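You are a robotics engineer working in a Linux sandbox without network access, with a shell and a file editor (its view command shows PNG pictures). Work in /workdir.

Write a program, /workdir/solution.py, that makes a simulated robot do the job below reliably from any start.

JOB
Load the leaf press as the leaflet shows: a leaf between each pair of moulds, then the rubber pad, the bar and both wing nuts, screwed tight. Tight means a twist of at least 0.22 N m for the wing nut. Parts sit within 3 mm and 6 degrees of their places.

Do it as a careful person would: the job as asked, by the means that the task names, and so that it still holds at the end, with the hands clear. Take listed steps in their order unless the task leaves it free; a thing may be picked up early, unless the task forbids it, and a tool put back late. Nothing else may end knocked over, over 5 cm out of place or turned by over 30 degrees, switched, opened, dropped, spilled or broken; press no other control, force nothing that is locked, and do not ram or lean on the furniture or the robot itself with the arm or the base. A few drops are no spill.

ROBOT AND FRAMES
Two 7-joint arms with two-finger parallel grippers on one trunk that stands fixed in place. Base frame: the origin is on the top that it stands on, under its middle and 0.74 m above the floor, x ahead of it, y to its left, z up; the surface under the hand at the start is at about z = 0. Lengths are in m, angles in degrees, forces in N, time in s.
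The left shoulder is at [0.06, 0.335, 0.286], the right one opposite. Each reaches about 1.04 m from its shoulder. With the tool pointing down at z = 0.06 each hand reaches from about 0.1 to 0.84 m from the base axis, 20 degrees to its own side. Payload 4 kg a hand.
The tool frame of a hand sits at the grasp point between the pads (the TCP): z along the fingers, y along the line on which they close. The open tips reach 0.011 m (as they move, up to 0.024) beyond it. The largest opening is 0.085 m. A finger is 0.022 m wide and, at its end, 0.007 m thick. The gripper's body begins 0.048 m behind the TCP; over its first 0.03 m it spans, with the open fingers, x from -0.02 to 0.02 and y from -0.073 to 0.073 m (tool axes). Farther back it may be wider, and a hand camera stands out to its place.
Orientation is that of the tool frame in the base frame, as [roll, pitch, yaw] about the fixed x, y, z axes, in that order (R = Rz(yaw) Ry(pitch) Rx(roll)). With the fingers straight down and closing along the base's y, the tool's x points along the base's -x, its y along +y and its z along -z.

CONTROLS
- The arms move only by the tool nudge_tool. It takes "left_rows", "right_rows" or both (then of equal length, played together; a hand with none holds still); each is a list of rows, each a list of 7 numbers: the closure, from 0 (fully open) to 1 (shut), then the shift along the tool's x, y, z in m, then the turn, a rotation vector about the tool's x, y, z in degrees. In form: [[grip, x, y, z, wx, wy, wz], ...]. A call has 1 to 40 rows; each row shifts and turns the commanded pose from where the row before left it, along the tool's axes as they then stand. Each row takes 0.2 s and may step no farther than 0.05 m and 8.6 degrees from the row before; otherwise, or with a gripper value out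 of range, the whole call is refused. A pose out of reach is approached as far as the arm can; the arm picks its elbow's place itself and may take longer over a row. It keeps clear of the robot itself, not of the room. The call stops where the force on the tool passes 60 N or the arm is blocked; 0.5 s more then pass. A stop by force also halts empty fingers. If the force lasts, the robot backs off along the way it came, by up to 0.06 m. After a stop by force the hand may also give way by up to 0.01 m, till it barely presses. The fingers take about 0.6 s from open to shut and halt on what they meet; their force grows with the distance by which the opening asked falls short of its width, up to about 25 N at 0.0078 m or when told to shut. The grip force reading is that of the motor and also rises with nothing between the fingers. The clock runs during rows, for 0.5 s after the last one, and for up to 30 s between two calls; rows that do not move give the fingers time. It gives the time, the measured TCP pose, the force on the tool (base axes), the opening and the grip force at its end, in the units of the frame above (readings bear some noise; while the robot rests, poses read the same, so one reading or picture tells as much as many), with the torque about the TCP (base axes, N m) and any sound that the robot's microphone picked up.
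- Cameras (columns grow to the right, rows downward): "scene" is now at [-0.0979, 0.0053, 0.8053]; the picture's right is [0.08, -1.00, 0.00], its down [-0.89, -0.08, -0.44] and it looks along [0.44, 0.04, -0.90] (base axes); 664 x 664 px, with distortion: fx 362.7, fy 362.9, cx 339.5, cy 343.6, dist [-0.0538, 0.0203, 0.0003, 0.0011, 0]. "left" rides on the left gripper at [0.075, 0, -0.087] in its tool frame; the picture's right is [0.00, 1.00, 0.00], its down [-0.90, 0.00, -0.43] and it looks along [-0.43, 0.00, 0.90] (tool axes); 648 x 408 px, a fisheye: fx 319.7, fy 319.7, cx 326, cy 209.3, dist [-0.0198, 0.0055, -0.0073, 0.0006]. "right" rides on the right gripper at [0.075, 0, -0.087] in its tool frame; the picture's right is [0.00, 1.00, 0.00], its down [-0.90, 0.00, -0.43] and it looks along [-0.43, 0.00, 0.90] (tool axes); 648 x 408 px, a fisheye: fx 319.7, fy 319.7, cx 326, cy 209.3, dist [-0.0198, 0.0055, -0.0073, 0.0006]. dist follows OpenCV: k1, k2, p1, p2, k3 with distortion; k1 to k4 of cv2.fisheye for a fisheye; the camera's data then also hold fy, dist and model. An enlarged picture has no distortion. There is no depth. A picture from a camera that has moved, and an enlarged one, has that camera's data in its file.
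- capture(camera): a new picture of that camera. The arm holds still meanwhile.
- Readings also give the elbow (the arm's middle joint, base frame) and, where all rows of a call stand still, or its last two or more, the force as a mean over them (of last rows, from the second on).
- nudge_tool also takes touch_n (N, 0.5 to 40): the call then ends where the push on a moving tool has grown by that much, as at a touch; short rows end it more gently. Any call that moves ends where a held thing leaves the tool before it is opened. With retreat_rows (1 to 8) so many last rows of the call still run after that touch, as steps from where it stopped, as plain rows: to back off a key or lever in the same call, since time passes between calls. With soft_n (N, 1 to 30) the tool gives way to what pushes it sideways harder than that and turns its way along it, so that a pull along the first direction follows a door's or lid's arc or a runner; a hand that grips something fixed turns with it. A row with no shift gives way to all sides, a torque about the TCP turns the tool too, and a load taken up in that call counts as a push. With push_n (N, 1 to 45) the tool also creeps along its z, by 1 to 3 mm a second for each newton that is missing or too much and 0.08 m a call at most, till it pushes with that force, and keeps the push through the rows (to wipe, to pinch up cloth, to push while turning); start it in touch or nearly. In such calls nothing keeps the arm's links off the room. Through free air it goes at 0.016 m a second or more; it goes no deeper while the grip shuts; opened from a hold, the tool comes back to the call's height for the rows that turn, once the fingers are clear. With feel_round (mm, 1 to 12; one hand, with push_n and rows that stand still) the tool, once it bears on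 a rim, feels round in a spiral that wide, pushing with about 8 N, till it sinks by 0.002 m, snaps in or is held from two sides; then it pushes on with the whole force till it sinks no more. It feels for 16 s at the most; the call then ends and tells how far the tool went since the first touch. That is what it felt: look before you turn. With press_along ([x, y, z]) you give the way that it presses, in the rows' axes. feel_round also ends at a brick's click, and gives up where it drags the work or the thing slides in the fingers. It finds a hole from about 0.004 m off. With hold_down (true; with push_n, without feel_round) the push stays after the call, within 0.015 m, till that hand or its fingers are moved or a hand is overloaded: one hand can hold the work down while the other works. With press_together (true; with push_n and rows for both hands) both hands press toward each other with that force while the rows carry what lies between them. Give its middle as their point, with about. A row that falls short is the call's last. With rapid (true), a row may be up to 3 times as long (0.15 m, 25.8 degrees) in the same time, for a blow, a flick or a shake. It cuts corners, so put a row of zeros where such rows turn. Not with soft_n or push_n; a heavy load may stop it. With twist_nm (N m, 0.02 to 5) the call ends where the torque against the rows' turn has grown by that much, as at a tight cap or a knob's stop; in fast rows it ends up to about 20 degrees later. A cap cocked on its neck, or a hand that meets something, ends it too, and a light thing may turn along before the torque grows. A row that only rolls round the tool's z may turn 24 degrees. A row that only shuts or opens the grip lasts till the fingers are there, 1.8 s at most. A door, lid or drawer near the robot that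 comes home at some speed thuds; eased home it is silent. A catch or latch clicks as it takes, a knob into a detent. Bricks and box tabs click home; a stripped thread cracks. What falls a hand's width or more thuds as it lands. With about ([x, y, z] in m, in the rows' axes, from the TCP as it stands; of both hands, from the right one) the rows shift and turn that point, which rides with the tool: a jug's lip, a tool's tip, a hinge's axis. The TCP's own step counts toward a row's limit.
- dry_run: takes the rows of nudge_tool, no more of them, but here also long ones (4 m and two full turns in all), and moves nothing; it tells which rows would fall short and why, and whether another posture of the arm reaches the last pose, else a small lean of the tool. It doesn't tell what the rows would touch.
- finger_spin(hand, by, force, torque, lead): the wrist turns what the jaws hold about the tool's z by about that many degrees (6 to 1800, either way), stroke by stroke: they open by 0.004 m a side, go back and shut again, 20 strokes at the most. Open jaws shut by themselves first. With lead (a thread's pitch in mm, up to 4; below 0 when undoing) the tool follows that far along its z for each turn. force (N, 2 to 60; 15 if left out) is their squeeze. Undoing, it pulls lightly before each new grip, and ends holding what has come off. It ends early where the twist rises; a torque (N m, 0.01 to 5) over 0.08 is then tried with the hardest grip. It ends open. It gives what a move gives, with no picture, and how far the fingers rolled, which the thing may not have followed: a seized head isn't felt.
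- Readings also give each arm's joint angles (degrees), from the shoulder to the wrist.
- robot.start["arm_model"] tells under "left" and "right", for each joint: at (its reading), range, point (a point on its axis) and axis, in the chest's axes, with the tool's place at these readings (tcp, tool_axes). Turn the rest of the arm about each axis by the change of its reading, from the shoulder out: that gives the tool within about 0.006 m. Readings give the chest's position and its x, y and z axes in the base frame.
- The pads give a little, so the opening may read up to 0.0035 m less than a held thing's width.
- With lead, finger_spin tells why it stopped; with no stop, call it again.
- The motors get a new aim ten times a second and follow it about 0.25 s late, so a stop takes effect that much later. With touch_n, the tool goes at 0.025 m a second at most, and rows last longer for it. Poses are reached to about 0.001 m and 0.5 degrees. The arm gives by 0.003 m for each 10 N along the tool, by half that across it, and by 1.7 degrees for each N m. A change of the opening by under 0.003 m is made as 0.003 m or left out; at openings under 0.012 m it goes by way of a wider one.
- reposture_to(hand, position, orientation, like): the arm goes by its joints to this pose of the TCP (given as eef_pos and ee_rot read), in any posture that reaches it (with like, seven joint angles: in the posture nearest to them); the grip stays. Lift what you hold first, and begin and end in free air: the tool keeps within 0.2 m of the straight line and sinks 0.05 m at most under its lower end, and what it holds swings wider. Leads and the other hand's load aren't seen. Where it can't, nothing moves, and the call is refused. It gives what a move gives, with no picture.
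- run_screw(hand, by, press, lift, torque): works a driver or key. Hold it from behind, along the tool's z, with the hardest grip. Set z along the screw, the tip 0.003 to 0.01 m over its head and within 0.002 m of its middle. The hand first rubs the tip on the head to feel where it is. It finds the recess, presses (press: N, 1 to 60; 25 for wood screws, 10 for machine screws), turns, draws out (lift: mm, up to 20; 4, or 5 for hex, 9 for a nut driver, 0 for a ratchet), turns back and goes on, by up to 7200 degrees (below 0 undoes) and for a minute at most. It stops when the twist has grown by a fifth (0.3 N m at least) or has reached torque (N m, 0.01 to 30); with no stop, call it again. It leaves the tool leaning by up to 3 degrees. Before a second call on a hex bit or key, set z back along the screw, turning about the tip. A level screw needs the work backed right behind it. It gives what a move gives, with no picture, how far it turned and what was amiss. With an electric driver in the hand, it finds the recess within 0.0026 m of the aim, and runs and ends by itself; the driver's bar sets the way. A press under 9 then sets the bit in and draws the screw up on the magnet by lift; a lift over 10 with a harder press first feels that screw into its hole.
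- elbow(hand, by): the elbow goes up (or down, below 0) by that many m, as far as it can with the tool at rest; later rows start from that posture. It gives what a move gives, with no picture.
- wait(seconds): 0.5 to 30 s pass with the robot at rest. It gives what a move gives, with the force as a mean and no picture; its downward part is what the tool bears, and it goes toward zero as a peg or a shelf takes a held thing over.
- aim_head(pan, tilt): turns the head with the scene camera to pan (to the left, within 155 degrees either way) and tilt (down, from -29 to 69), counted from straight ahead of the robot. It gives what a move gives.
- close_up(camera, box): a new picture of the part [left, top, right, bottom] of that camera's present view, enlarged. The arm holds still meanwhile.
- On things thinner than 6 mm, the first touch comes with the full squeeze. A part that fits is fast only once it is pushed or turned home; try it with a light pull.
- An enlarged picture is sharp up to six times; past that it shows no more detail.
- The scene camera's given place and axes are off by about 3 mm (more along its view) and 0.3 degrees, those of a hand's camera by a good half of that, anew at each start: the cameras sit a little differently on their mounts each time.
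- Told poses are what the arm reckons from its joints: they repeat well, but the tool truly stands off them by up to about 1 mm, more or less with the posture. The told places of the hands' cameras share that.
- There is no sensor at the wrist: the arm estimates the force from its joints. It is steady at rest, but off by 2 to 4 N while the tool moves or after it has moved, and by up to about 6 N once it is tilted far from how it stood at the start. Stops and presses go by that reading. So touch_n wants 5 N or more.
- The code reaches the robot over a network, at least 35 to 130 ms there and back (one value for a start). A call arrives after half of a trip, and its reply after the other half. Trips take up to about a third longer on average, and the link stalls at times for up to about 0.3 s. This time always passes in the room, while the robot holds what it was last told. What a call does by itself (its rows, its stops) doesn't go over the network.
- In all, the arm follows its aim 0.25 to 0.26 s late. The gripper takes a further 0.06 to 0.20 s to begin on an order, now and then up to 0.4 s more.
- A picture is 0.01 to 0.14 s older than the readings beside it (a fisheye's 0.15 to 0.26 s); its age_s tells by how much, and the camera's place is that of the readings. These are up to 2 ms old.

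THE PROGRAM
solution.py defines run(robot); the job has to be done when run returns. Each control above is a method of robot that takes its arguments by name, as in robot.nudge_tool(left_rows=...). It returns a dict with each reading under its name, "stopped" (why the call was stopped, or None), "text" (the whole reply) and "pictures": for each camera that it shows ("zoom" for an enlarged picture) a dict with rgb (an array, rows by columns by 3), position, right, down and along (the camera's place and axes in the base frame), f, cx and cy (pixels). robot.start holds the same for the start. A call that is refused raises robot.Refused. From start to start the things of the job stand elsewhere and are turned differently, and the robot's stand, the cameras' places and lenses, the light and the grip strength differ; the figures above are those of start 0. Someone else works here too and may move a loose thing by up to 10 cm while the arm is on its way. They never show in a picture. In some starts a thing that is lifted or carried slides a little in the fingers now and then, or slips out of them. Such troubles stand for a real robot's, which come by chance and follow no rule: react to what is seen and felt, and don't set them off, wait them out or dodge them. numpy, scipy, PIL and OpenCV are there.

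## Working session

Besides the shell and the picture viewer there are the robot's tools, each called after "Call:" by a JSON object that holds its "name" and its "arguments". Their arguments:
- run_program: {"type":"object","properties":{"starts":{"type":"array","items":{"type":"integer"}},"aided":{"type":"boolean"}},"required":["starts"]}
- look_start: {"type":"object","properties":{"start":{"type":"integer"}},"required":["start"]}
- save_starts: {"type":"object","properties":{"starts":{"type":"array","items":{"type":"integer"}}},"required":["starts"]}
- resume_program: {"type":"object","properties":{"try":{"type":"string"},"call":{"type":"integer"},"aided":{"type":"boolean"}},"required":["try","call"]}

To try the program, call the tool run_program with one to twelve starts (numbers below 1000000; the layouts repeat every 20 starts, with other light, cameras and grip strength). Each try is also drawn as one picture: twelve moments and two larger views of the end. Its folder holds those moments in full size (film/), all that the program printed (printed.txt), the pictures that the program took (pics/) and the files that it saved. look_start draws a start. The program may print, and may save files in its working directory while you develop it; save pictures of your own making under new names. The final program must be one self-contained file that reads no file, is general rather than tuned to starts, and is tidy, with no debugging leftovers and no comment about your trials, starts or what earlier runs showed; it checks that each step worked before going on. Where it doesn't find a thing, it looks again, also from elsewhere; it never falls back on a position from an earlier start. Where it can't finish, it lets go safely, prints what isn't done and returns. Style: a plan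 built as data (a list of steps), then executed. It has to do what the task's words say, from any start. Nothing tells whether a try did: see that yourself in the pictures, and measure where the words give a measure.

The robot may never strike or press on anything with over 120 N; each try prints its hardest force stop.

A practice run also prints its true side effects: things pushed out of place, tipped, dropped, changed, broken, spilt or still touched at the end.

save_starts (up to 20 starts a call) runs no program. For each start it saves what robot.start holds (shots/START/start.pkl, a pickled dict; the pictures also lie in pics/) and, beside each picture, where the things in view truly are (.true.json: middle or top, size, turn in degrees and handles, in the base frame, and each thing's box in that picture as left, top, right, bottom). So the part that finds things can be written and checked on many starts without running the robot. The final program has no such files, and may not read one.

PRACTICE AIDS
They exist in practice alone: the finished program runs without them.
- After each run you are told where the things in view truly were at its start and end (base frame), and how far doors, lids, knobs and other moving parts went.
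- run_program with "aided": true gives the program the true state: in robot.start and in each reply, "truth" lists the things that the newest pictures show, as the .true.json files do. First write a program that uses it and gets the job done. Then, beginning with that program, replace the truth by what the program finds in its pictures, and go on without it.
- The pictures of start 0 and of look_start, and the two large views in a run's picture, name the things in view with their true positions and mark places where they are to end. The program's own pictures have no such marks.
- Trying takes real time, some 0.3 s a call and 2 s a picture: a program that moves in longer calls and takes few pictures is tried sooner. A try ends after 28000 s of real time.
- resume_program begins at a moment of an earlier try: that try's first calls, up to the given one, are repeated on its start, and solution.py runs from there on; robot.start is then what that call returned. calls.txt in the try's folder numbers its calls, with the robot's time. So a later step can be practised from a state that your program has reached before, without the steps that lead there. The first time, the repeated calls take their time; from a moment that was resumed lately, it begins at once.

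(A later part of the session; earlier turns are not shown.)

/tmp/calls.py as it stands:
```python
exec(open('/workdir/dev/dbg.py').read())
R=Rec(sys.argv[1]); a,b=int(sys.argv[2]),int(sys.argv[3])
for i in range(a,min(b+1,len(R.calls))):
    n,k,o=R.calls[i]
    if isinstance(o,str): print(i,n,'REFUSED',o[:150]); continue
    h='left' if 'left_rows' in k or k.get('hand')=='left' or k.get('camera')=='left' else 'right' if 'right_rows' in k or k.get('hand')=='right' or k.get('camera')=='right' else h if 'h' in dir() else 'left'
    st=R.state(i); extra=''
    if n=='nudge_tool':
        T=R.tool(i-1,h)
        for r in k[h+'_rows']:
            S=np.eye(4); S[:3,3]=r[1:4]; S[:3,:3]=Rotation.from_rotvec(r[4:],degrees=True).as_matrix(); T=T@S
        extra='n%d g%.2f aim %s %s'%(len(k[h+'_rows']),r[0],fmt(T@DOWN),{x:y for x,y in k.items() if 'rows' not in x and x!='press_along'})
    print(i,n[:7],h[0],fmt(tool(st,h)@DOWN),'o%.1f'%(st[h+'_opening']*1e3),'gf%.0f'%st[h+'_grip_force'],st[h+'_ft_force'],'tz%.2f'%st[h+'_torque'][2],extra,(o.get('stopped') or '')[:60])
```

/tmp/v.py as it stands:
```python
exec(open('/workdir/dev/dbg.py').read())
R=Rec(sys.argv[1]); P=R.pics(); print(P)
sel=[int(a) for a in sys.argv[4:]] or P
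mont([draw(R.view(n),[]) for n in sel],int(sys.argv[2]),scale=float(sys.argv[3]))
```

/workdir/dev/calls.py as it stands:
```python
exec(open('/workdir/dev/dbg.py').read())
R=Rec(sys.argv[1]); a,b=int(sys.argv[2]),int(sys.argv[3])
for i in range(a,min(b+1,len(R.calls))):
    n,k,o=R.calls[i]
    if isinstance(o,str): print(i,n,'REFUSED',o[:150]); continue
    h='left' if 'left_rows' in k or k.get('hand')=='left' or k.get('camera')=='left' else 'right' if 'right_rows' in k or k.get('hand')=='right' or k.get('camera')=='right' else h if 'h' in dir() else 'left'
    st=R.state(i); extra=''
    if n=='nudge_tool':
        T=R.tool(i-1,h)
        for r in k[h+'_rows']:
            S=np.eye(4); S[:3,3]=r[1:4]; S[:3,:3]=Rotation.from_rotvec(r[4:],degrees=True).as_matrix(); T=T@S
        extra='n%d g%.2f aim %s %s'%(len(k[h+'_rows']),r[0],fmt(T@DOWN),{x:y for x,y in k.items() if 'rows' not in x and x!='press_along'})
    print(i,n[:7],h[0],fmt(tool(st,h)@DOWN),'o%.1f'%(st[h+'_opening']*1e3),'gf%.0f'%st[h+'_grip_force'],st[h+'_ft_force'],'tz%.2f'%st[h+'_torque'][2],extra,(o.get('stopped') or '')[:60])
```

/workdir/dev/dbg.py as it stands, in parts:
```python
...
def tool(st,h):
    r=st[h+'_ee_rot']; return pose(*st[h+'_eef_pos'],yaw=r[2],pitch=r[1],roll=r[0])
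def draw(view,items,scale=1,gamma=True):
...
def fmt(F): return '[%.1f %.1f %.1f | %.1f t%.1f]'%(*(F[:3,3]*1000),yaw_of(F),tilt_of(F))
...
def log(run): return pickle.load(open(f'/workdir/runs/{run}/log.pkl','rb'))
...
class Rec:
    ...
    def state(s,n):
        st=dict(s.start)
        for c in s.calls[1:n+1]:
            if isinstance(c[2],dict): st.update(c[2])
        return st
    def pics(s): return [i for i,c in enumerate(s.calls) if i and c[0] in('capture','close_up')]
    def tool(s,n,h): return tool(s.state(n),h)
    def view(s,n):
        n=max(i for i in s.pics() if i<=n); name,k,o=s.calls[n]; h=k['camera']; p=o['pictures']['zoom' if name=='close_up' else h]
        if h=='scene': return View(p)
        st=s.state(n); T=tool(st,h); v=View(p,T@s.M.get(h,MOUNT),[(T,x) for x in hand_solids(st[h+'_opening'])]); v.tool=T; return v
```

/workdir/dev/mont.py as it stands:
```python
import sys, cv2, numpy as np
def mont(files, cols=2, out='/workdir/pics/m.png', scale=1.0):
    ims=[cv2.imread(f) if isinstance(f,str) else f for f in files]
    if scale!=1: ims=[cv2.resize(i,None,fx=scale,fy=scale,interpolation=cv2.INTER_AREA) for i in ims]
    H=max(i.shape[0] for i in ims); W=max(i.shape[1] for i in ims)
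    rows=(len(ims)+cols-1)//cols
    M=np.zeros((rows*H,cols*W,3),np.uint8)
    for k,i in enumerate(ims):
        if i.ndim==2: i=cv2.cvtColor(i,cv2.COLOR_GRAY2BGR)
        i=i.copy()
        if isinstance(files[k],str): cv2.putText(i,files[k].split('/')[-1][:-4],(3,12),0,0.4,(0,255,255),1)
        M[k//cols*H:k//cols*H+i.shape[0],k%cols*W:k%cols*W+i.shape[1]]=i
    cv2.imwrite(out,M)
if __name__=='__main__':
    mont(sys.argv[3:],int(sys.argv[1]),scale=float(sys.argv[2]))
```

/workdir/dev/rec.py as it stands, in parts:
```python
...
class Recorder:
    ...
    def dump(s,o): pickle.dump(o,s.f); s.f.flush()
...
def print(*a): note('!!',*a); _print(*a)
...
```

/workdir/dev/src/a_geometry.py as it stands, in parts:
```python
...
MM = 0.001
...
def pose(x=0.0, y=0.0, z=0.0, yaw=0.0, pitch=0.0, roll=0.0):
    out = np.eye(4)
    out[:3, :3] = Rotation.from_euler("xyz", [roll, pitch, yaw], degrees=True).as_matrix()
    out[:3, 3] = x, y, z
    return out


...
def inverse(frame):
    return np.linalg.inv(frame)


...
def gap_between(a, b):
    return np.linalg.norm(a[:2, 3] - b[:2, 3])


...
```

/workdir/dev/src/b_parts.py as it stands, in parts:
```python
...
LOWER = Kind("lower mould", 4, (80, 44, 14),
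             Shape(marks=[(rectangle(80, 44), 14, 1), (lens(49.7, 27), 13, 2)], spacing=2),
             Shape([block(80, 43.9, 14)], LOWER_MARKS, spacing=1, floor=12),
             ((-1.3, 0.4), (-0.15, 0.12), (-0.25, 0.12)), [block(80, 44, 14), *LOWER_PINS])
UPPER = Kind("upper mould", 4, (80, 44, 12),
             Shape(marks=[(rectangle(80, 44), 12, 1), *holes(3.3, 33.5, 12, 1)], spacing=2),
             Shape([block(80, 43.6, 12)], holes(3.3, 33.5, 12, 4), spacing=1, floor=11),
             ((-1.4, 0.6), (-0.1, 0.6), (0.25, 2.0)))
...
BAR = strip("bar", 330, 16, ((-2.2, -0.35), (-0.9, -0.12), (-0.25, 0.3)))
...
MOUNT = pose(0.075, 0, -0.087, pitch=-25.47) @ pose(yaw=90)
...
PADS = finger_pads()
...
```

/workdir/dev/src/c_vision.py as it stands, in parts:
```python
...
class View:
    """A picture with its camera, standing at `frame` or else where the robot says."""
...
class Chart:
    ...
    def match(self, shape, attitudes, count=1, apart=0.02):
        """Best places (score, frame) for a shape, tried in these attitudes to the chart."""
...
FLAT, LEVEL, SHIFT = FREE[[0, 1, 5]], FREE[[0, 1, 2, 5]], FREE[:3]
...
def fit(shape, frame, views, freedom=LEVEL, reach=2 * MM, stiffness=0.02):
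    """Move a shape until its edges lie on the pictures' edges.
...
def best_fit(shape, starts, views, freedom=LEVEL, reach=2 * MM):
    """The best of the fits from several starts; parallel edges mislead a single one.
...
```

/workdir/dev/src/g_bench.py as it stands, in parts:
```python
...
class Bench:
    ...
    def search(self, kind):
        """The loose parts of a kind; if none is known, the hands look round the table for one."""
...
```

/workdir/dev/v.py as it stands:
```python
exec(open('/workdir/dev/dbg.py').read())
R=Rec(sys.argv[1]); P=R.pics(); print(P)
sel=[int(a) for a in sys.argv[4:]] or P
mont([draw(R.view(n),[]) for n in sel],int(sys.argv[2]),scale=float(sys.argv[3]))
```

```bash
cd /workdir && python3 - <<'E'
exec(open('/workdir/dev/dbg.py').read())
ims=[]
R=Rec('021_start38'); v=R.view(217); F=pose(0.3836,-0.3111,0,16.1)@pose(0.0022,-0.0006,0,1.1); ims.append(draw(v,[(UPPER.shape,F)]))
ims.append(draw(v,[]))
R=Rec('021_start20'); v=R.view(388); ims.append(draw(v,[(BAR.shape,pose(0.4816,-0.0162,0,92))]))
v=R.view(405) ; P=[p for p in R.pics() if 388<p<=405]; print(P); v=R.view(P[0]); ims.append(draw(v,[(BAR.face,pose(0.4816,-0.0162,0,92))]))
R=Rec('021_start30'); v=R.view(127); ims.append(draw(v,[])); v=R.view(133); ims.append(draw(v,[]))
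ims=[cv2.resize(i,(648,int(648*i.shape[0]/i.shape[1]))) for i in ims]
mont(ims,3,scale=0.85)
E
```

```text
[399, 400, 401, 402, 403, 404, 405]
```

View /workdir/pics/m.png

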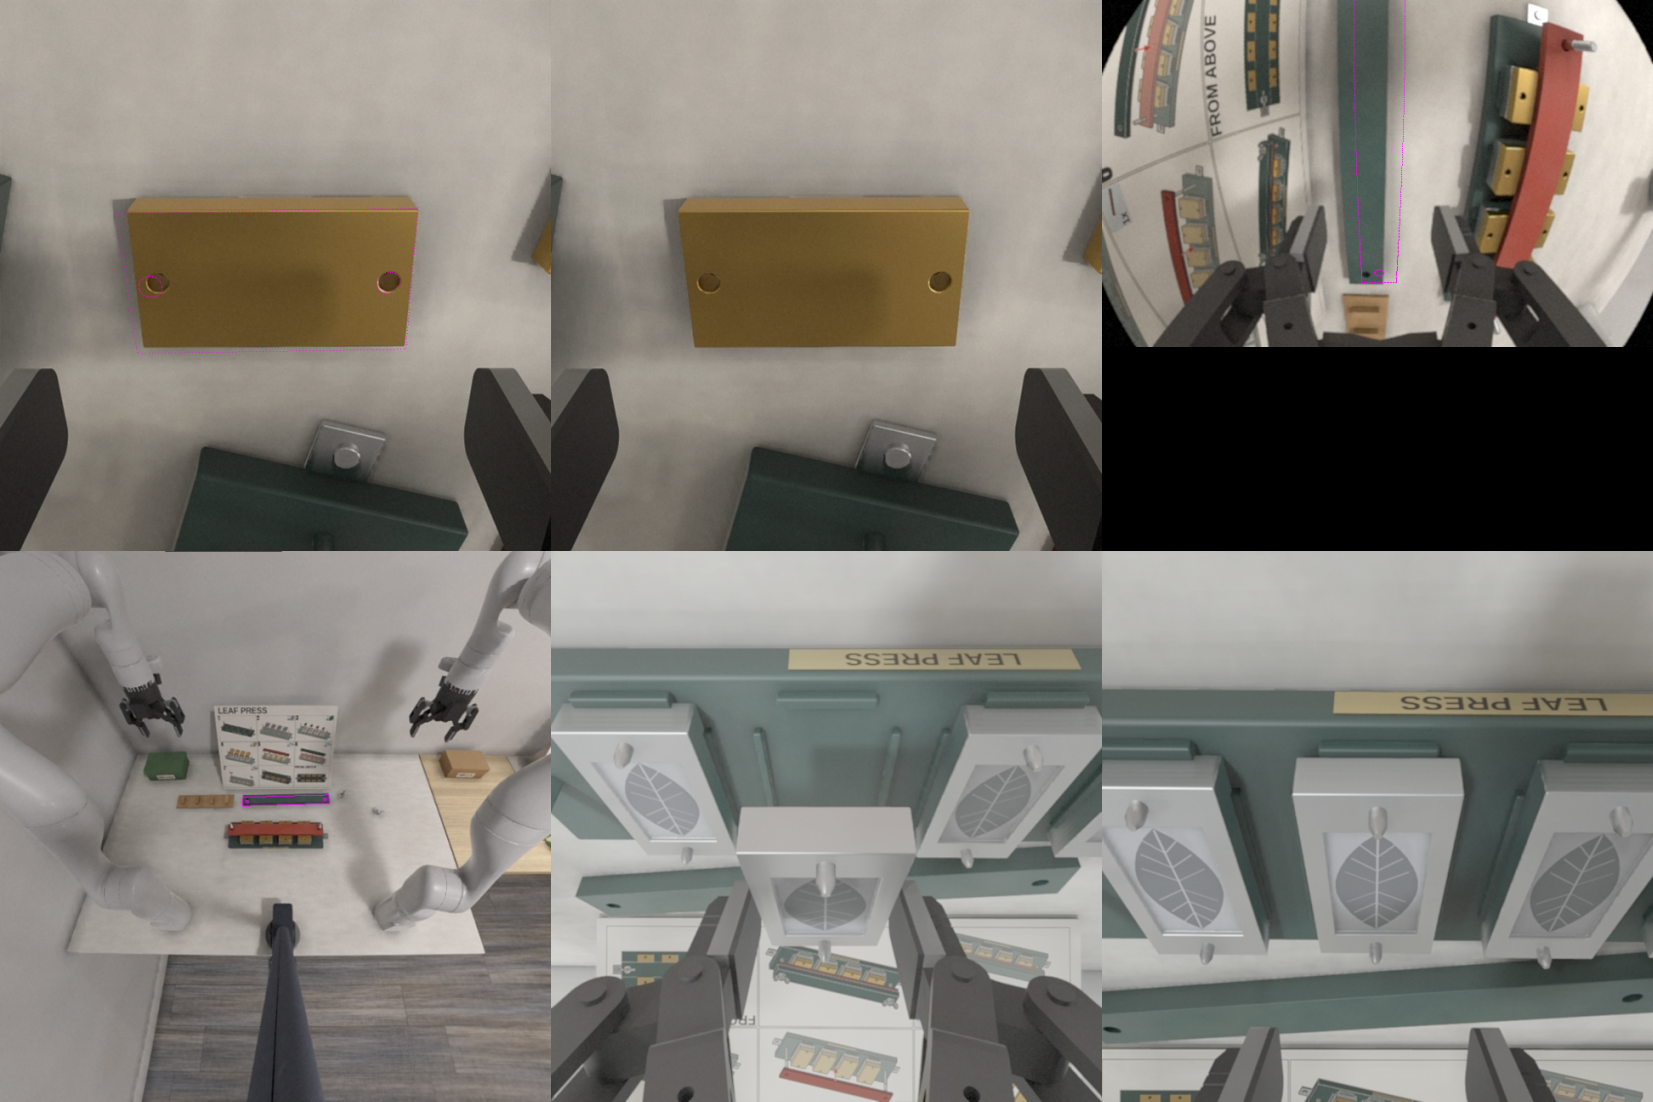

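```bash
cd /workdir && cat > /tmp/cal.py <<'E'
exec(open('/workdir/dev/dbg.py').read())
import os
def first(run,n=6):
    f=open(f'/workdir/runs/{run}/rec.pkl','rb'); return [pickle.load(f) for _ in range(n+1)]
ims=[]
for run in sorted(os.path.basename(p) for q in ('017','018','021') for p in glob.glob('/workdir/runs/%s_start*'%q)):
    C=first(run,8); out=run
    for c in C[1:]:
        if c[0]=='close_up' and c[1]['box']==[166,200,486,400]:
            v=View(c[2]['pictures']['zoom'],MOUNT); p,s0=fit(PADS,np.eye(4),[v],SHIFT,reach=5*MM,stiffness=0.001); p,s=fit(PADS,p,[v],SHIFT)
            q,s2=best_fit(PADS,[pose(x,y,z) for x in (0,-.003,.003) for y in (0,-.002,.002) for z in (0,-.004,.004)],[v],SHIFT)
            out+='  %s %.2f | %s %.2f'%(p[:3,3]*1e3,s,q[:3,3]*1e3,s2)
            if run.endswith('38'): ims.append(draw(v,[(PADS,p)]))
    print(out)
mont(ims,2,scale=1)
E
python3 /tmp/cal.py
```

```text
017_start21  [-0.32  0.87 -0.11] 0.94 | [-0.32  0.87 -0.11] 0.95  [-0.14 -0.78  1.45] 0.94 | [-0.14 -0.78  1.45] 0.94
017_start25  [ 1.72 -0.69 -1.56] 0.96 | [ 1.72 -0.69 -1.56] 0.96  [ 1.22 -0.37 -0.55] 0.94 | [ 1.22 -0.37 -0.55] 0.94
017_start37  [ 1.28  1.3  -3.13] 0.92 | [ 1.28  1.3  -3.13] 0.92  [-1.52 -1.07  0.92] 0.90 | [-1.52 -1.07  0.9 ] 0.91
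018_start22  [ 0.98 -0.1  -0.35] 0.95 | [ 0.98 -0.1  -0.35] 0.95  [-0.67 -1.73  1.82] 0.95 | [-0.67 -1.73  1.82] 0.95
018_start23  [ 0.44 -0.01 -0.82] 0.96 | [ 0.44 -0.01 -0.82] 0.96  [-0.   -0.46  4.13] 0.93 | [-0.   -0.46  4.13] 0.93
018_start24  [-1.28 -0.16 -0.13] 0.97 | [-1.28 -0.16 -0.13] 0.97  [-0.5   1.9   3.33] 0.92 | [-0.5   1.9   3.33] 0.92
018_start26  [0.07 0.46 1.76] 0.96 | [0.07 0.46 1.76] 0.96  [ 0.75 -0.63  3.94] 0.91 | [ 0.75 -0.63  3.94] 0.91
018_start27  [1.74 1.21 2.84] 0.97 | [1.74 1.21 2.84] 0.97  [-0.5  -0.44  2.98] 0.95 | [-0.5  -0.44  2.98] 0.95
018_start28  [-2.01 -1.41  1.4 ] 0.95 | [-2.01 -1.41  1.4 ] 0.95  [0.74 0.97 0.36] 0.92 | [0.74 0.97 0.36] 0.92
018_start29  [-0.19 -0.07  0.82] 0.96 | [-0.19 -0.07  0.83] 0.96  [-0.19  0.92  0.65] 0.91 | [-0.19  0.92  0.65] 0.91
018_start31  [0.49 0.01 2.63] 0.93 | [0.49 0.01 2.63] 0.93  [-0.94  1.16  1.82] 0.91 | [-0.94  1.16  1.82] 0.91
021_start20  [-0.3  -0.06  0.52] 0.97 | [-0.3  -0.06  0.52] 0.97  [-0.25  0.07  2.28] 0.92 | [-0.25  0.07  2.28] 0.92
021_start30  [0.22 0.64 0.56] 0.94 | [0.22 0.64 0.55] 0.94  [-0.04 -1.43  4.03] 0.92 | [-0.04 -1.43  4.03] 0.92
021_start32  [-1.95 -1.22  3.12] 0.97 | [-1.95 -1.22  3.12] 0.97  [-0.96 -0.55  1.79] 0.91 | [-0.96 -0.55  1.79] 0.91
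021_start33  [-0.08 -1.6   5.18] 0.97 | [-0.08 -1.61  5.18] 0.97  [2.3  0.92 0.05] 0.95 | [2.3  0.92 0.06] 0.95
021_start34  [-1.29 -0.38  1.38] 0.95 | [-1.29 -0.38  1.38] 0.95  [-0.95 -1.83  1.83] 0.93 | [-0.95 -1.83  1.83] 0.93
021_start35  [ 1.58  1.79 -1.01] 0.92 | [ 1.58  1.79 -1.01] 0.92  [ 1.33 -0.75 -0.18] 0.93 | [ 1.33 -0.75 -0.19] 0.93
021_start36  [-0.21  0.49  1.57] 0.95 | [-0.21  0.49  1.56] 0.95  [0.55 1.63 1.92] 0.96 | [0.55 1.63 1.92] 0.97
021_start38  [0.18 0.09 4.17] 0.96 | [0.18 0.09 4.17] 0.96  [ 3.71 -0.85 -2.71] 0.61 | [ 0.27 -3.44  2.89] 0.91
021_start39  [0.72 0.54 0.59] 0.96 | [0.72 0.54 0.59] 0.97  [-0.26  1.84  1.  ] 0.93 | [-0.26  1.84  1.  ] 0.93
021_start57  [ 1.52 -1.16  0.78] 0.94 | [ 1.52 -1.16  0.77] 0.94  [-0.35  0.53  1.32] 0.93 | [-0.35  0.53  1.32] 0.92
```

View /workdir/pics/m.png

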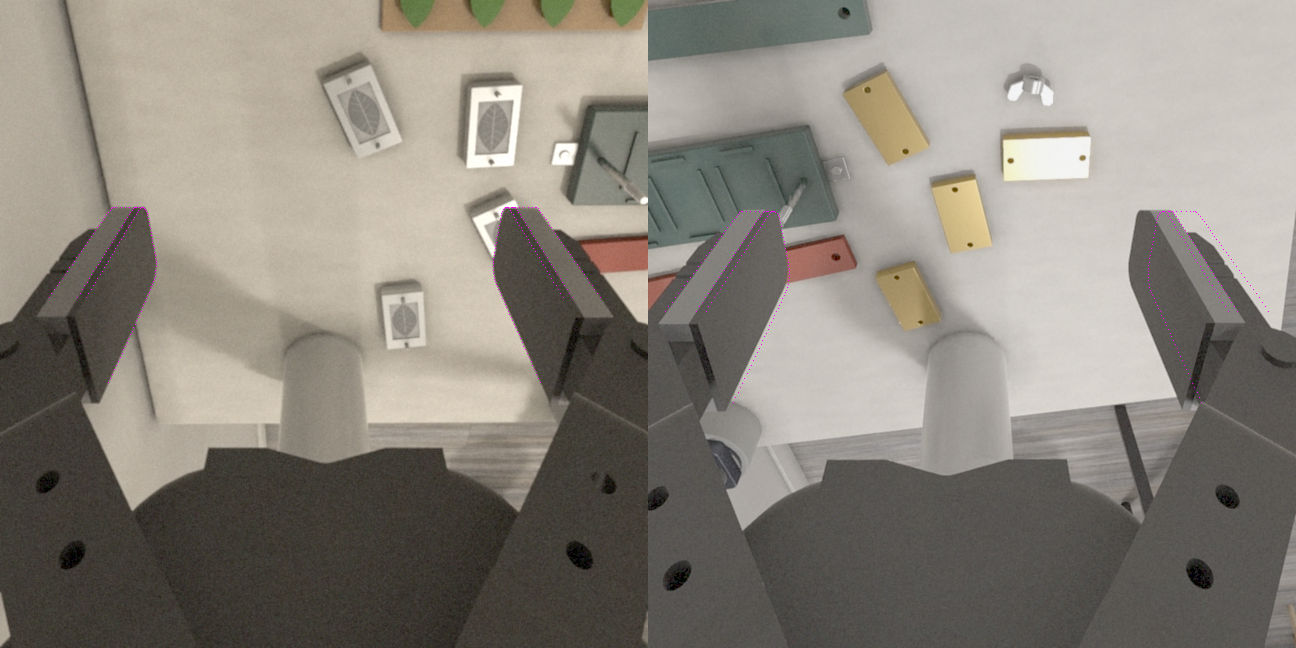

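```bash
cd /workdir && cat > /tmp/bias.py <<'E'
exec(open('/workdir/dev/dbg.py').read())
import os,re
from multiprocessing import Pool
def job(run):
    R=Rec(run); L=open(f'/workdir/runs/{run}/log.txt').read().split('\n'); out=[]
    step=None
    for i,l in enumerate(L):
        m=re.match(r'\s*(\d+) (seat lower|put on upper|lay leaf|put on the)',l)
        if m: step=m.group(2)
        m=re.match(r'\s*\d+\s+(left|right) grip (\d+) lean (\d+) cost \S+ \[(\S+) (\S+) (\S+) \| (\S+) ',l)
        if m and step in('seat lower','put on upper'):
            kind=LOWER if step=='seat lower' else UPPER
            F=pose(float(m.group(4))*MM,float(m.group(5))*MM,0,float(m.group(7)))
            for k in (1,2):
                s=re.match(r'\s*(\d+)\s+sighted \[(\S+) (\S+) \S+ \| (\S+) t\S+ (\S+)',L[i+k])
                if not s or float(s.group(5))<0.7: break
                F=F@pose(float(s.group(2))*MM,float(s.group(3))*MM,0,float(s.group(4)))
                v=R.view(int(s.group(1))); G,sup=fit(kind.shape,F,[v],LEVEL,1.5*MM,stiffness=0.001); G,sup=fit(kind.shape,G,[v],LEVEL,1*MM,stiffness=0.001)
                out.append((run,m.group(1),kind.name,k,int(m.group(3)),int(m.group(2)),G[2,3]*1e3,sup,(inverse(R.M[m.group(1)]@inverse(MOUNT)))[2,3]*1e3,G,v.tool))
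    return out
runs=sorted(os.path.basename(p) for q in ('018','021') for p in glob.glob('/workdir/runs/%s_start*'%q) if not p.endswith('38'))
with Pool(6) as P: D=sum(P.map(job,runs),[])
pickle.dump(D,open('/tmp/bias.pkl','wb'))
for kind in ('lower mould','upper mould'):
    for k in (1,2):
        for h in ('left','right'):
          for lean in (0,1):
            z=np.array([d[6] for d in D if d[2]==kind and d[3]==k and d[1]==h and (d[4]>15)==lean])
            if len(z): print(kind,k,h,lean,len(z),'%.2f +- %.2f'%(z.mean(),z.std()))
for run in runs:
    print(run,*['%s cal %.1f z %.2f'%(h,d[0][8],np.mean([x[6] for x in d])) for h in ('left','right') for d in [[x for x in D if x[0]==run and x[1]==h and x[3]==2]] if d])
E
nproc; python3 /tmp/bias.py
```

```text
2
lower mould 1 left 0 47 -0.06 +- 0.44
lower mould 1 left 1 26 0.17 +- 0.33
lower mould 2 left 0 46 0.19 +- 0.28
lower mould 2 left 1 25 0.41 +- 0.25
upper mould 1 right 0 34 0.24 +- 0.28
upper mould 1 right 1 26 0.25 +- 0.29
upper mould 2 right 0 34 0.36 +- 0.26
upper mould 2 right 1 26 0.51 +- 0.20
018_start22 left cal -0.3 z 0.20
018_start23 left cal -0.8 z 0.57 right cal 4.1 z 0.72
018_start24 left cal -0.1 z 0.22
018_start26 left cal 1.8 z 0.33 right cal 3.9 z 0.13
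018_start27 left cal 2.8 z 0.21 right cal 3.0 z 0.53
018_start28 left cal 1.4 z 0.23 right cal 0.4 z 0.59
018_start29 left cal 0.8 z 0.35 right cal 0.6 z 0.44
018_start31 left cal 2.6 z 0.27 right cal 1.8 z 0.50
021_start20 left cal 0.5 z 0.07 right cal 2.3 z 0.30
021_start30 left cal 0.6 z -0.26
021_start32 left cal 3.1 z 0.35 right cal 1.8 z 0.26
021_start33 left cal 5.2 z 0.17 right cal 0.1 z 0.35
021_start34 left cal 1.4 z 0.62 right cal 1.8 z 0.53
021_start35 left cal -1.0 z 0.28 right cal -0.2 z 0.30
021_start36 left cal 1.6 z 0.26 right cal 1.9 z 0.61
021_start39 left cal 0.6 z 0.27 right cal 1.0 z 0.29
021_start57 left cal 0.8 z 0.31 right cal 1.3 z 0.33
```

```bash
cd /workdir && cat > dev/stats.py <<'E'
import sys,glob,re,numpy as np,collections
np.set_printoptions(precision=2,suppress=True,linewidth=200)
D=collections.defaultdict(list)
for q in sys.argv[1].split(','):
  for f in sorted(glob.glob('/workdir/runs/%s_start*/log.txt'%q)):
    step=None
    for l in open(f):
        m=re.match(r'\s*\d+ (seat lower|put on upper|lay leaf|put on the rubber|put on the bar|put on the|run down|tighten|make sure|look)',l)
        if m: step=m.group(1); continue
        m=re.match(r'\s*\d+\s+(lowered|felt|in hand|placed|sighted|leaf|mould|put down|nut on stud|press) ',l)
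        if m and not (m.group(1)=='leaf' and step!='lay leaf'):
            body=l[m.end():].split('measured one')[-1]
            v=[float(x) for x in re.findall(r'-?\d+\.\d*',body)]
            D[step,m.group(1)].append(v)
for (step,what),V in D.items():
    if len(sys.argv)>2 and not re.search(sys.argv[2],what): continue
    n=collections.Counter(map(len,V)).most_common(1)[0][0]; A=np.array([v for v in V if len(v)==n])
    if n==0: continue
    cols={'lowered':[0,1,2],'felt':[2],'in hand':[0,1,2,4,8],'placed':[0,1,2,3,5,6],'sighted':[5],'leaf':[0,1,3,5],'mould':[0,1,5],'put down':[2],'nut on stud':[10],'press':[5]}[what]
    print('%-18s %-9s n%3d'%(step,what,len(A)),*['%s'%np.percentile(A[:,c],[0,10,50,90,100]) for c in cols if c<n])
E
python3 dev/stats.py 018,021
```

```text
look               press     n 18 [0.63 0.67 0.7  0.77 0.79]
seat lower         sighted   n154 [0.04 0.84 0.91 0.94 0.96]
seat lower         in hand   n 72 [-1.6  -0.57  0.    0.5   1.9 ] [-1.8  -0.69 -0.05  0.29  0.9 ] [-3.3  -0.19  0.3   0.6   0.8 ] [0.  0.1 0.2 0.5 4.2] [0.86 0.9  0.94 0.96 0.98]
seat lower         lowered   n 72 [-0.63 -0.24  0.19  0.58  0.86] [-0.89 -0.55 -0.25  0.1   0.54] [-1.02  0.05  0.37  0.86  3.02]
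seat lower         placed    n 72 [-0.9  -0.5   0.1   0.69  1.  ] [-1.1  -0.49 -0.2   0.4   1.  ] [-1.   0.   0.3  0.7  1.7] [-0.4 -0.3  0.   0.2  0.5] [-0.5   0.2   0.4   0.89  3.8 ] [0.89 0.91 0.96 0.98 0.98]
lay leaf           sighted   n136 [0.89 0.93 0.96 0.97 0.98]
lay leaf           in hand   n 68 [-1.7  -0.23  0.    0.4   0.7 ] [-0.1  0.   0.   0.   0.1] [-1.   -0.63 -0.1   0.3   0.9 ] [0.4  0.7  1.   1.33 1.6 ] [0.93 0.96 0.98 0.99 1.  ]
lay leaf           mould     n111 [-1.2 -0.8 -0.3  0.6  0.8] [-0.9 -0.6 -0.2  0.4  0.8] [0.68 0.78 0.93 0.99 0.99]
lay leaf           lowered   n 68 [-1.01 -0.43  0.05  0.35  0.45] [-1.17 -0.4  -0.08  0.3   1.02] [-0.48 -0.29  0.01  0.34  0.45]
lay leaf           placed    n 32 [-1.3  -0.58 -0.1   0.39  0.6 ] [-2.6  -0.78 -0.    1.97  3.  ] [0. 0. 0. 0. 0.] [-1.6  -0.57  0.1   1.19  2.4 ] [0. 0. 0. 0. 0.] [0.65 0.94 0.97 0.98 0.99]
lay leaf           leaf      n 43 [-1.4  -0.88 -0.1   0.48  0.9 ] [-3.   -1.68  0.    1.26  2.5 ] [-1.4  -0.38  0.2   0.78  1.  ] [0.92 0.96 0.98 0.99 0.99]
put on upper       sighted   n124 [0.49 0.81 0.93 0.98 0.99]
put on upper       in hand   n 56 [-1.2 -0.7  0.   0.9  1.6] [-1.7  -1.3  -0.3   0.05  0.3 ] [-2.4  0.2  0.5  0.9  1.5] [0.  0.  0.3 0.7 1. ] [0.82 0.89 0.94 0.97 0.99]
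put on upper       mould     n 56 [-1.5 -0.8  0.1  0.8  2.1] [-1.5  -1.1  -0.15  0.75  1.3 ] [0.57 0.71 0.89 0.96 0.98]
put on upper       lowered   n 56 [-0.49 -0.38  0.11  0.54  0.99] [-1.35 -0.26  0.17  0.65  0.85] [-0.2   0.15  0.47  0.95  1.13]
put on upper       placed    n 56 [-1.6  -0.8   0.1   0.65  1.5 ] [-1.5  -1.25 -0.35  0.4   0.7 ] [0.1 0.5 0.9 1.3 2.1] [-0.9 -0.4 -0.1  0.3  1.1] [0.3 0.7 1.2 1.8 2.6] [0.75 0.86 0.94 0.99 1.  ]
put on the rubber  sighted   n 34 [0.19 0.89 0.95 0.98 0.98]
put on the rubber  in hand   n 36 [-4.1  -1.45 -0.25  0.75  3.2 ] [-1.4 -1.   0.   1.1  1.4] [-5.2  -4.15 -0.3   3.7   6.2 ] [0.   0.25 1.3  3.9  7.1 ] [0.6  0.64 0.76 0.83 0.87]
put on the rubber  lowered   n 20 [-0.4  -0.21 -0.05  0.22  0.4 ] [-0.4  -0.31  0.25  0.9   2.  ] [-2.17 -1.17 10.56 22.03 24.31]
put on the rubber  placed    n 14 [-2.2  -1.77 -0.05  1.28  1.7 ] [-0.6  -0.5   0.    0.81  1.  ] [-1.9  -0.42  0.4   1.2   2.  ] [-0.2  -0.17 -0.05  0.2   0.3 ] [-1.9  -0.42  0.4   1.2   2.  ] [0.7  0.72 0.85 0.89 0.9 ]
put on the bar     sighted   n 31 [0.28 0.75 0.92 0.97 0.97]
put on the bar     in hand   n 32 [-9.2  -1.57 -0.05  1.47  2.9 ] [-1.2  -0.3  -0.1   0.29  0.7 ] [-1.4  -0.4   0.25  1.28  2.5 ] [0.   0.11 0.5  2.29 4.1 ] [0.7  0.77 0.83 0.9  0.95]
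put on the bar     lowered   n 16 [-0.8  -0.55  0.    0.55  0.6 ] [-0.5 -0.3  0.2  0.5  0.7] [-0.15  0.18  3.45 13.12 16.32]
put on the bar     felt      n  8 [0.41 0.56 0.9  6.2  7.31]
put on the bar     placed    n 14 [-1.   -0.67  0.05  0.71  2.  ] [-1.7  -1.26 -0.25  0.85  1.4 ] [-0.4   0.32  1.    1.67  3.3 ] [-0.1  -0.07  0.1   0.44  0.5 ] [-0.4   0.32  1.    1.67  3.3 ] [0.62 0.77 0.83 0.87 0.89]
put on the         sighted   n127 [0.15 0.83 0.89 0.94 0.97]
put on the         in hand   n 25 [-0.8  -0.66 -0.2   0.88  1.1 ] [-0.4  -0.4   0.1   0.36  0.5 ] [0.2  0.34 0.7  1.16 1.4 ] [0.  0.1 0.5 0.9 1.1] [0.87 0.9  0.94 0.97 0.98]
put on the         lowered   n 25 [-0.58 -0.09  0.25  1.15  1.23] [-0.77 -0.54  0.07  0.43  0.62] [0.37 0.61 0.93 1.35 1.53]
run down           nut on stud n 25 [0.93 0.94 0.96 0.97 0.97]
tighten            nut on stud n 45 [0.82 0.84 0.86 0.89 0.9 ]
make sure          nut on stud n 22 [0.84 0.84 0.86 0.89 0.91]
put on the rubber  felt      n 16 [-4.63 -2.81  0.89  4.99  8.09]
put on the rubber  put down  n  2 [3.9  3.91 3.94 3.96 3.97]
put on the         put down  n 11 [-2.95 -1.08  0.4   1.04  1.74]
seat lower         felt      n  2 [-2.18 -2.01 -1.32 -0.63 -0.46]
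```

```bash
cd /workdir && cat > /tmp/drops.py <<'E'
exec(open('/workdir/dev/dbg.py').read())
import os,re
for run in sorted(os.path.basename(p) for q in sys.argv[1].split(',') for p in glob.glob('/workdir/runs/%s_start*'%q)):
    L=open(f'/workdir/runs/{run}/log.txt').read()
    ns=[(int(m.group(1)),m.group(2)) for m in re.finditer(r'^\s*(\d+) !! (.*(?:not held as|stopped on its way).*)$',L,re.M)]
    if not ns: continue
    R=Rec(run); C=R.calls
    for n,what in ns:
        h='left' if 'left_rows' in C[n][1] else 'right' if 'right_rows' in C[n][1] else 'left' if 'left_rows' in C[n-1][1] else 'right'
        k=n
        while k>1 and R.state(k-1)[h+'_grip_force']>8 or k>n-2: k-=1
        d=next(i for i in range(k,n+1) if R.state(i)[h+'_grip_force']<8 or 'left the tool' in (C[i][2].get('stopped') or '') or i==n)
        T0,T1=R.tool(k,h),R.tool(d,h)
        print(run,what[:28],'after %.1f s'%(R.state(d)['time_s']-R.state(k)['time_s']),'dz %.0f dxy %.0f'%((T1-T0)[2,3]*1e3,gap_between(T0,T1)*1e3),fmt(T1),(C[d][2].get('stopped') or '')[:60])
E
python3 /tmp/drops.py 017,018,021
```

```text
017_start21 put on upper mould 1: the up after 1.4 s dz 36 dxy 0 [390.1 -417.3 53.3 | 75.5 t179.8] 
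017_start21 put on upper mould 3: the ri after 5.9 s dz 138 dxy 59 [277.3 -395.4 165.1 | 24.7 t161.2] stopped in row 12 (right hand): the held thing left the tool
017_start21 put on the right wing nut: t after 7.6 s dz 126 dxy 81 [382.1 -271.1 153.0 | -6.6 t179.8] stopped in row 23 (right hand): the held thing left the tool
018_start23 seat lower mould 2: the left after 0.0 s dz 0 dxy 0 [338.8 22.0 91.6 | -89.7 t179.9] 
018_start23 seat lower mould 2: the left after 4.1 s dz 100 dxy 13 [248.9 125.6 121.1 | -91.0 t167.9] stopped in row 4 (left hand): the held thing left the tool; 
018_start28 put on upper mould 2: the up after 1.5 s dz 36 dxy 1 [341.3 -320.6 55.0 | 77.6 t168.0] 
018_start28 put on upper mould 3: the up after 1.5 s dz 36 dxy 1 [178.2 -192.6 54.2 | 71.4 t155.9] 
018_start28 put on the left wing nut: th after 1.4 s dz 36 dxy 0 [463.1 -347.9 61.7 | 8.1 t179.7] stopped in row 4 (right hand): the held thing left the tool;
018_start31 put on upper mould 2: the ri after 3.9 s dz 118 dxy 17 [345.6 -203.3 134.9 | 110.2 t179.8] stopped in row 3 (right hand): the held thing left the tool;
021_start20 seat lower mould 2: the lowe after 1.4 s dz 36 dxy 1 [346.9 388.1 54.4 | -84.7 t179.7] 
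021_start20 put on the right wing nut: t after 4.2 s dz 51 dxy 17 [437.6 -358.5 74.8 | -49.0 t137.3] stopped in row 5 (right hand): the held thing left the tool;
021_start33 seat lower mould 4: the left after 4.7 s dz 136 dxy 0 [197.3 354.4 165.5 | 28.8 t146.3] stopped in row 4 (left hand): the held thing left the tool; 
021_start33 put on the left wing nut: th after 3.8 s dz 127 dxy 3 [479.5 -301.4 153.5 | -15.9 t179.5] stopped in row 5 (right hand): the held thing left the tool;
021_start34 put on the right wing nut: t after 0.0 s dz 0 dxy 0 [391.6 -326.7 23.0 | -92.4 t135.1] 
021_start35 put on upper mould 2: the up after 1.4 s dz 36 dxy 0 [348.7 -288.1 51.4 | -89.9 t179.8] 
021_start36 put on the right wing nut: t after 5.0 s dz 38 dxy 6 [389.3 -391.6 61.9 | -21.6 t135.1] stopped in row 10 (right hand): the held thing left the tool
021_start57 put on the right wing nut: t after 0.0 s dz 0 dxy 0 [387.6 -214.6 23.7 | -90.2 t135.2] 
```

```bash
cd /workdir && sed -n '/put on the right wing nut/,/run down the right/p' runs/021_start34/log.txt | cut -c1-170 | grep -v "speck\|rack" | head -22; python3 dev/calls.py 021_start34 545 550 | cut -c1-220;  sed -n '/put on the right wing nut/,/run down the right/p' runs/021_start57/log.txt | cut -c1-170 | grep -v "speck\|rack"| head -22; python3 dev/calls.py 021_start57 533 538 | cut -c1-220; python3 dev/v.py 021_start34 2 0.7 542 548 >/dev/null
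```

```text
506 put on the right wing nut
515   sighted [-0.0 0.0 -0.0 | -0.0 t0.2] 0.92
515   right grip 40 lean 12 cost 5.9 [519.2 -290.5 9.5 | -73.8 t90.0]
518   sighted [0.6 0.0 0.9 | 0.0 t0.8] 0.93
524   sighted [0.0 0.0 0.5 | -0.0 t0.1] 0.97
532   put down [-0.93 -0.41 -0.2 ]
538   sighted [0.1 0.0 -0.0 | -0.0 t0.2] 0.86
538   right grip 40 lean 45 cost 3.0 [393.3 -298.5 9.5 | -2.9 t90.0]
541   sighted [-0.2 -0.1 0.9 | -0.0 t0.2] 0.87
548   sighted [0.4 0.1 0.7 | -0.0 t0.6] 0.93
549   opening 0.0281 0.0
549 !! put on the right wing nut: the wing nut is not held as it should be
567   wing nut [396.3 -287.8 0.0 | -73.0 t0.0]
567 put on the right wing nut
570   sighted [-0.0 0.0 0.0 | 0.0 t0.0] 0.83
570   right grip 18 lean 0 cost 0.9 [397.0 -287.6 0.0 | -73.1 t0.0]
573   sighted [0.7 -0.4 0.0 | 0.4 t0.0] 0.94
578   sighted [0.5 -0.2 0.0 | 0.4 t0.0] 0.95
584   in hand [-0.8 0.2 1.0 | -0.5 t0.4] [ 0.19  0.3  -0.45] 0.97 [-0.6 0.2 0.8 | -0.3 t0.0] 0.97
591   lowered True [0.61 0.27 0.93] [3.0, -0.1, -0.4]
594 run down the right wing nut
545 nudge_t r [392.0 -326.3 48.4 | 87.1 t45.3] o54.0 gf0 [2.8, -1.3, 1.2] tz0.09 n1 g0.37 aim [391.9 -326.8 48.1 | 87.3 t44.9] {} 
546 nudge_t r [391.5 -326.6 22.7 | 87.6 t44.9] o54.0 gf0 [-1.1, -1.4, 0.7] tz-0.32 n7 g0.37 aim [391.7 -326.7 23.1 | 87.3 t45.0] {'touch_n': 8} 
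547 wait r [391.6 -326.7 23.0 | 87.6 t44.9] o54.0 gf0 [-1.2, -1.5, 0.8] tz-0.32  
548 close_u r [391.6 -326.7 23.0 | 87.6 t44.9] o54.0 gf0 [-1.2, -1.5, 0.8] tz-0.32  
549 nudge_t r [391.3 -326.4 24.3 | 87.6 t45.0] o28.1 gf0 [0.2, -0.9, 4.6] tz-0.22 n2 g0.67 aim [391.6 -326.7 23.0 | 87.6 t44.9] {} 
550 nudge_t l [479.6 330.4 336.1 | 179.9 t0.1] o85.2 gf0 [-0.3, -1.4, 1.3] tz0.21 n2 g0.00 aim [479.6 330.4 336.1 | 179.9 t0.1] {} 
494 put on the right wing nut
503   sighted [0.0 0.0 0.0 | 0.0 t0.1] 0.89
503   right grip 40 lean 12 cost 6.6 [552.4 -212.1 9.5 | 134.9 t90.0]
506   sighted [-0.2 0.0 1.1 | -0.0 t0.7] 0.89
511   sighted [0.1 0.0 0.5 | 0.0 t0.2] 0.93
518   put down [ 0.2 -0.2 -0.4]
524   sighted [-0.0 -0.0 -0.0 | -0.0 t0.0] 0.86
524   right grip 40 lean 45 cost 2.8 [387.3 -241.7 9.5 | 178.8 t90.0]
527   sighted [-0.1 -0.0 0.5 | -0.0 t0.9] 0.92
536   sighted [0.2 0.1 0.1 | -0.0 t0.8] 0.90
537   opening 0.0289 0.1
537 !! put on the right wing nut: the wing nut is not held as it should be
555   wing nut [383.0 -251.9 0.0 | -17.6 t0.0]
555 put on the right wing nut
558   sighted [0.0 0.0 0.0 | -0.1 t0.0] 0.85
558   right grip 18 lean 0 cost 0.9 [383.2 -255.5 0.0 | -17.5 t0.0]
561   sighted [0.5 -1.2 0.0 | -0.4 t0.0] 0.85
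569   sighted [0.5 0.1 0.0 | 0.3 t0.0] 0.92
575   in hand [-0.2 0.0 0.4 | -0.3 t0.0] [-0.   -0.01 -0.31] 0.95 [-0.2 0.0 0.4 | -0.3 t0.0] 0.95
581   lowered True [0.61 0.28 0.57] [-0.4, -0.3, 1.7]
584 run down the right wing nut
533 nudge_t r [387.2 -213.7 47.3 | 89.2 t44.8] o54.0 gf0 [-0.2, -0.4, -1.8] tz-0.15 n1 g0.37 aim [387.7 -213.9 48.2 | 89.9 t45.0] {} 
534 nudge_t r [387.6 -214.6 23.7 | 89.8 t44.9] o54.0 gf0 [-1.0, -0.4, -1.1] tz0.14 n7 g0.37 aim [387.5 -213.9 23.1 | 89.7 t45.0] {'touch_n': 8} 
535 wait r [387.6 -214.6 23.7 | 89.8 t44.8] o54.0 gf0 [-1.0, -0.4, -1.1] tz0.14  
536 close_u r [387.6 -214.6 23.7 | 89.8 t44.8] o54.0 gf0 [-1.0, -0.4, -1.1] tz0.14  
537 nudge_t r [387.8 -214.3 24.7 | 89.7 t45.0] o28.9 gf0 [-0.1, -1.1, 0.9] tz-0.02 n2 g0.67 aim [387.6 -214.6 23.7 | 89.8 t44.8] {} 
538 nudge_t l [480.5 329.7 336.2 | 180.0 t0.2] o85.1 gf0 [0.6, -1.8, -2.1] tz-0.11 n2 g0.00 aim [480.5 329.7 336.2 | 180.0 t0.2] {} 
```

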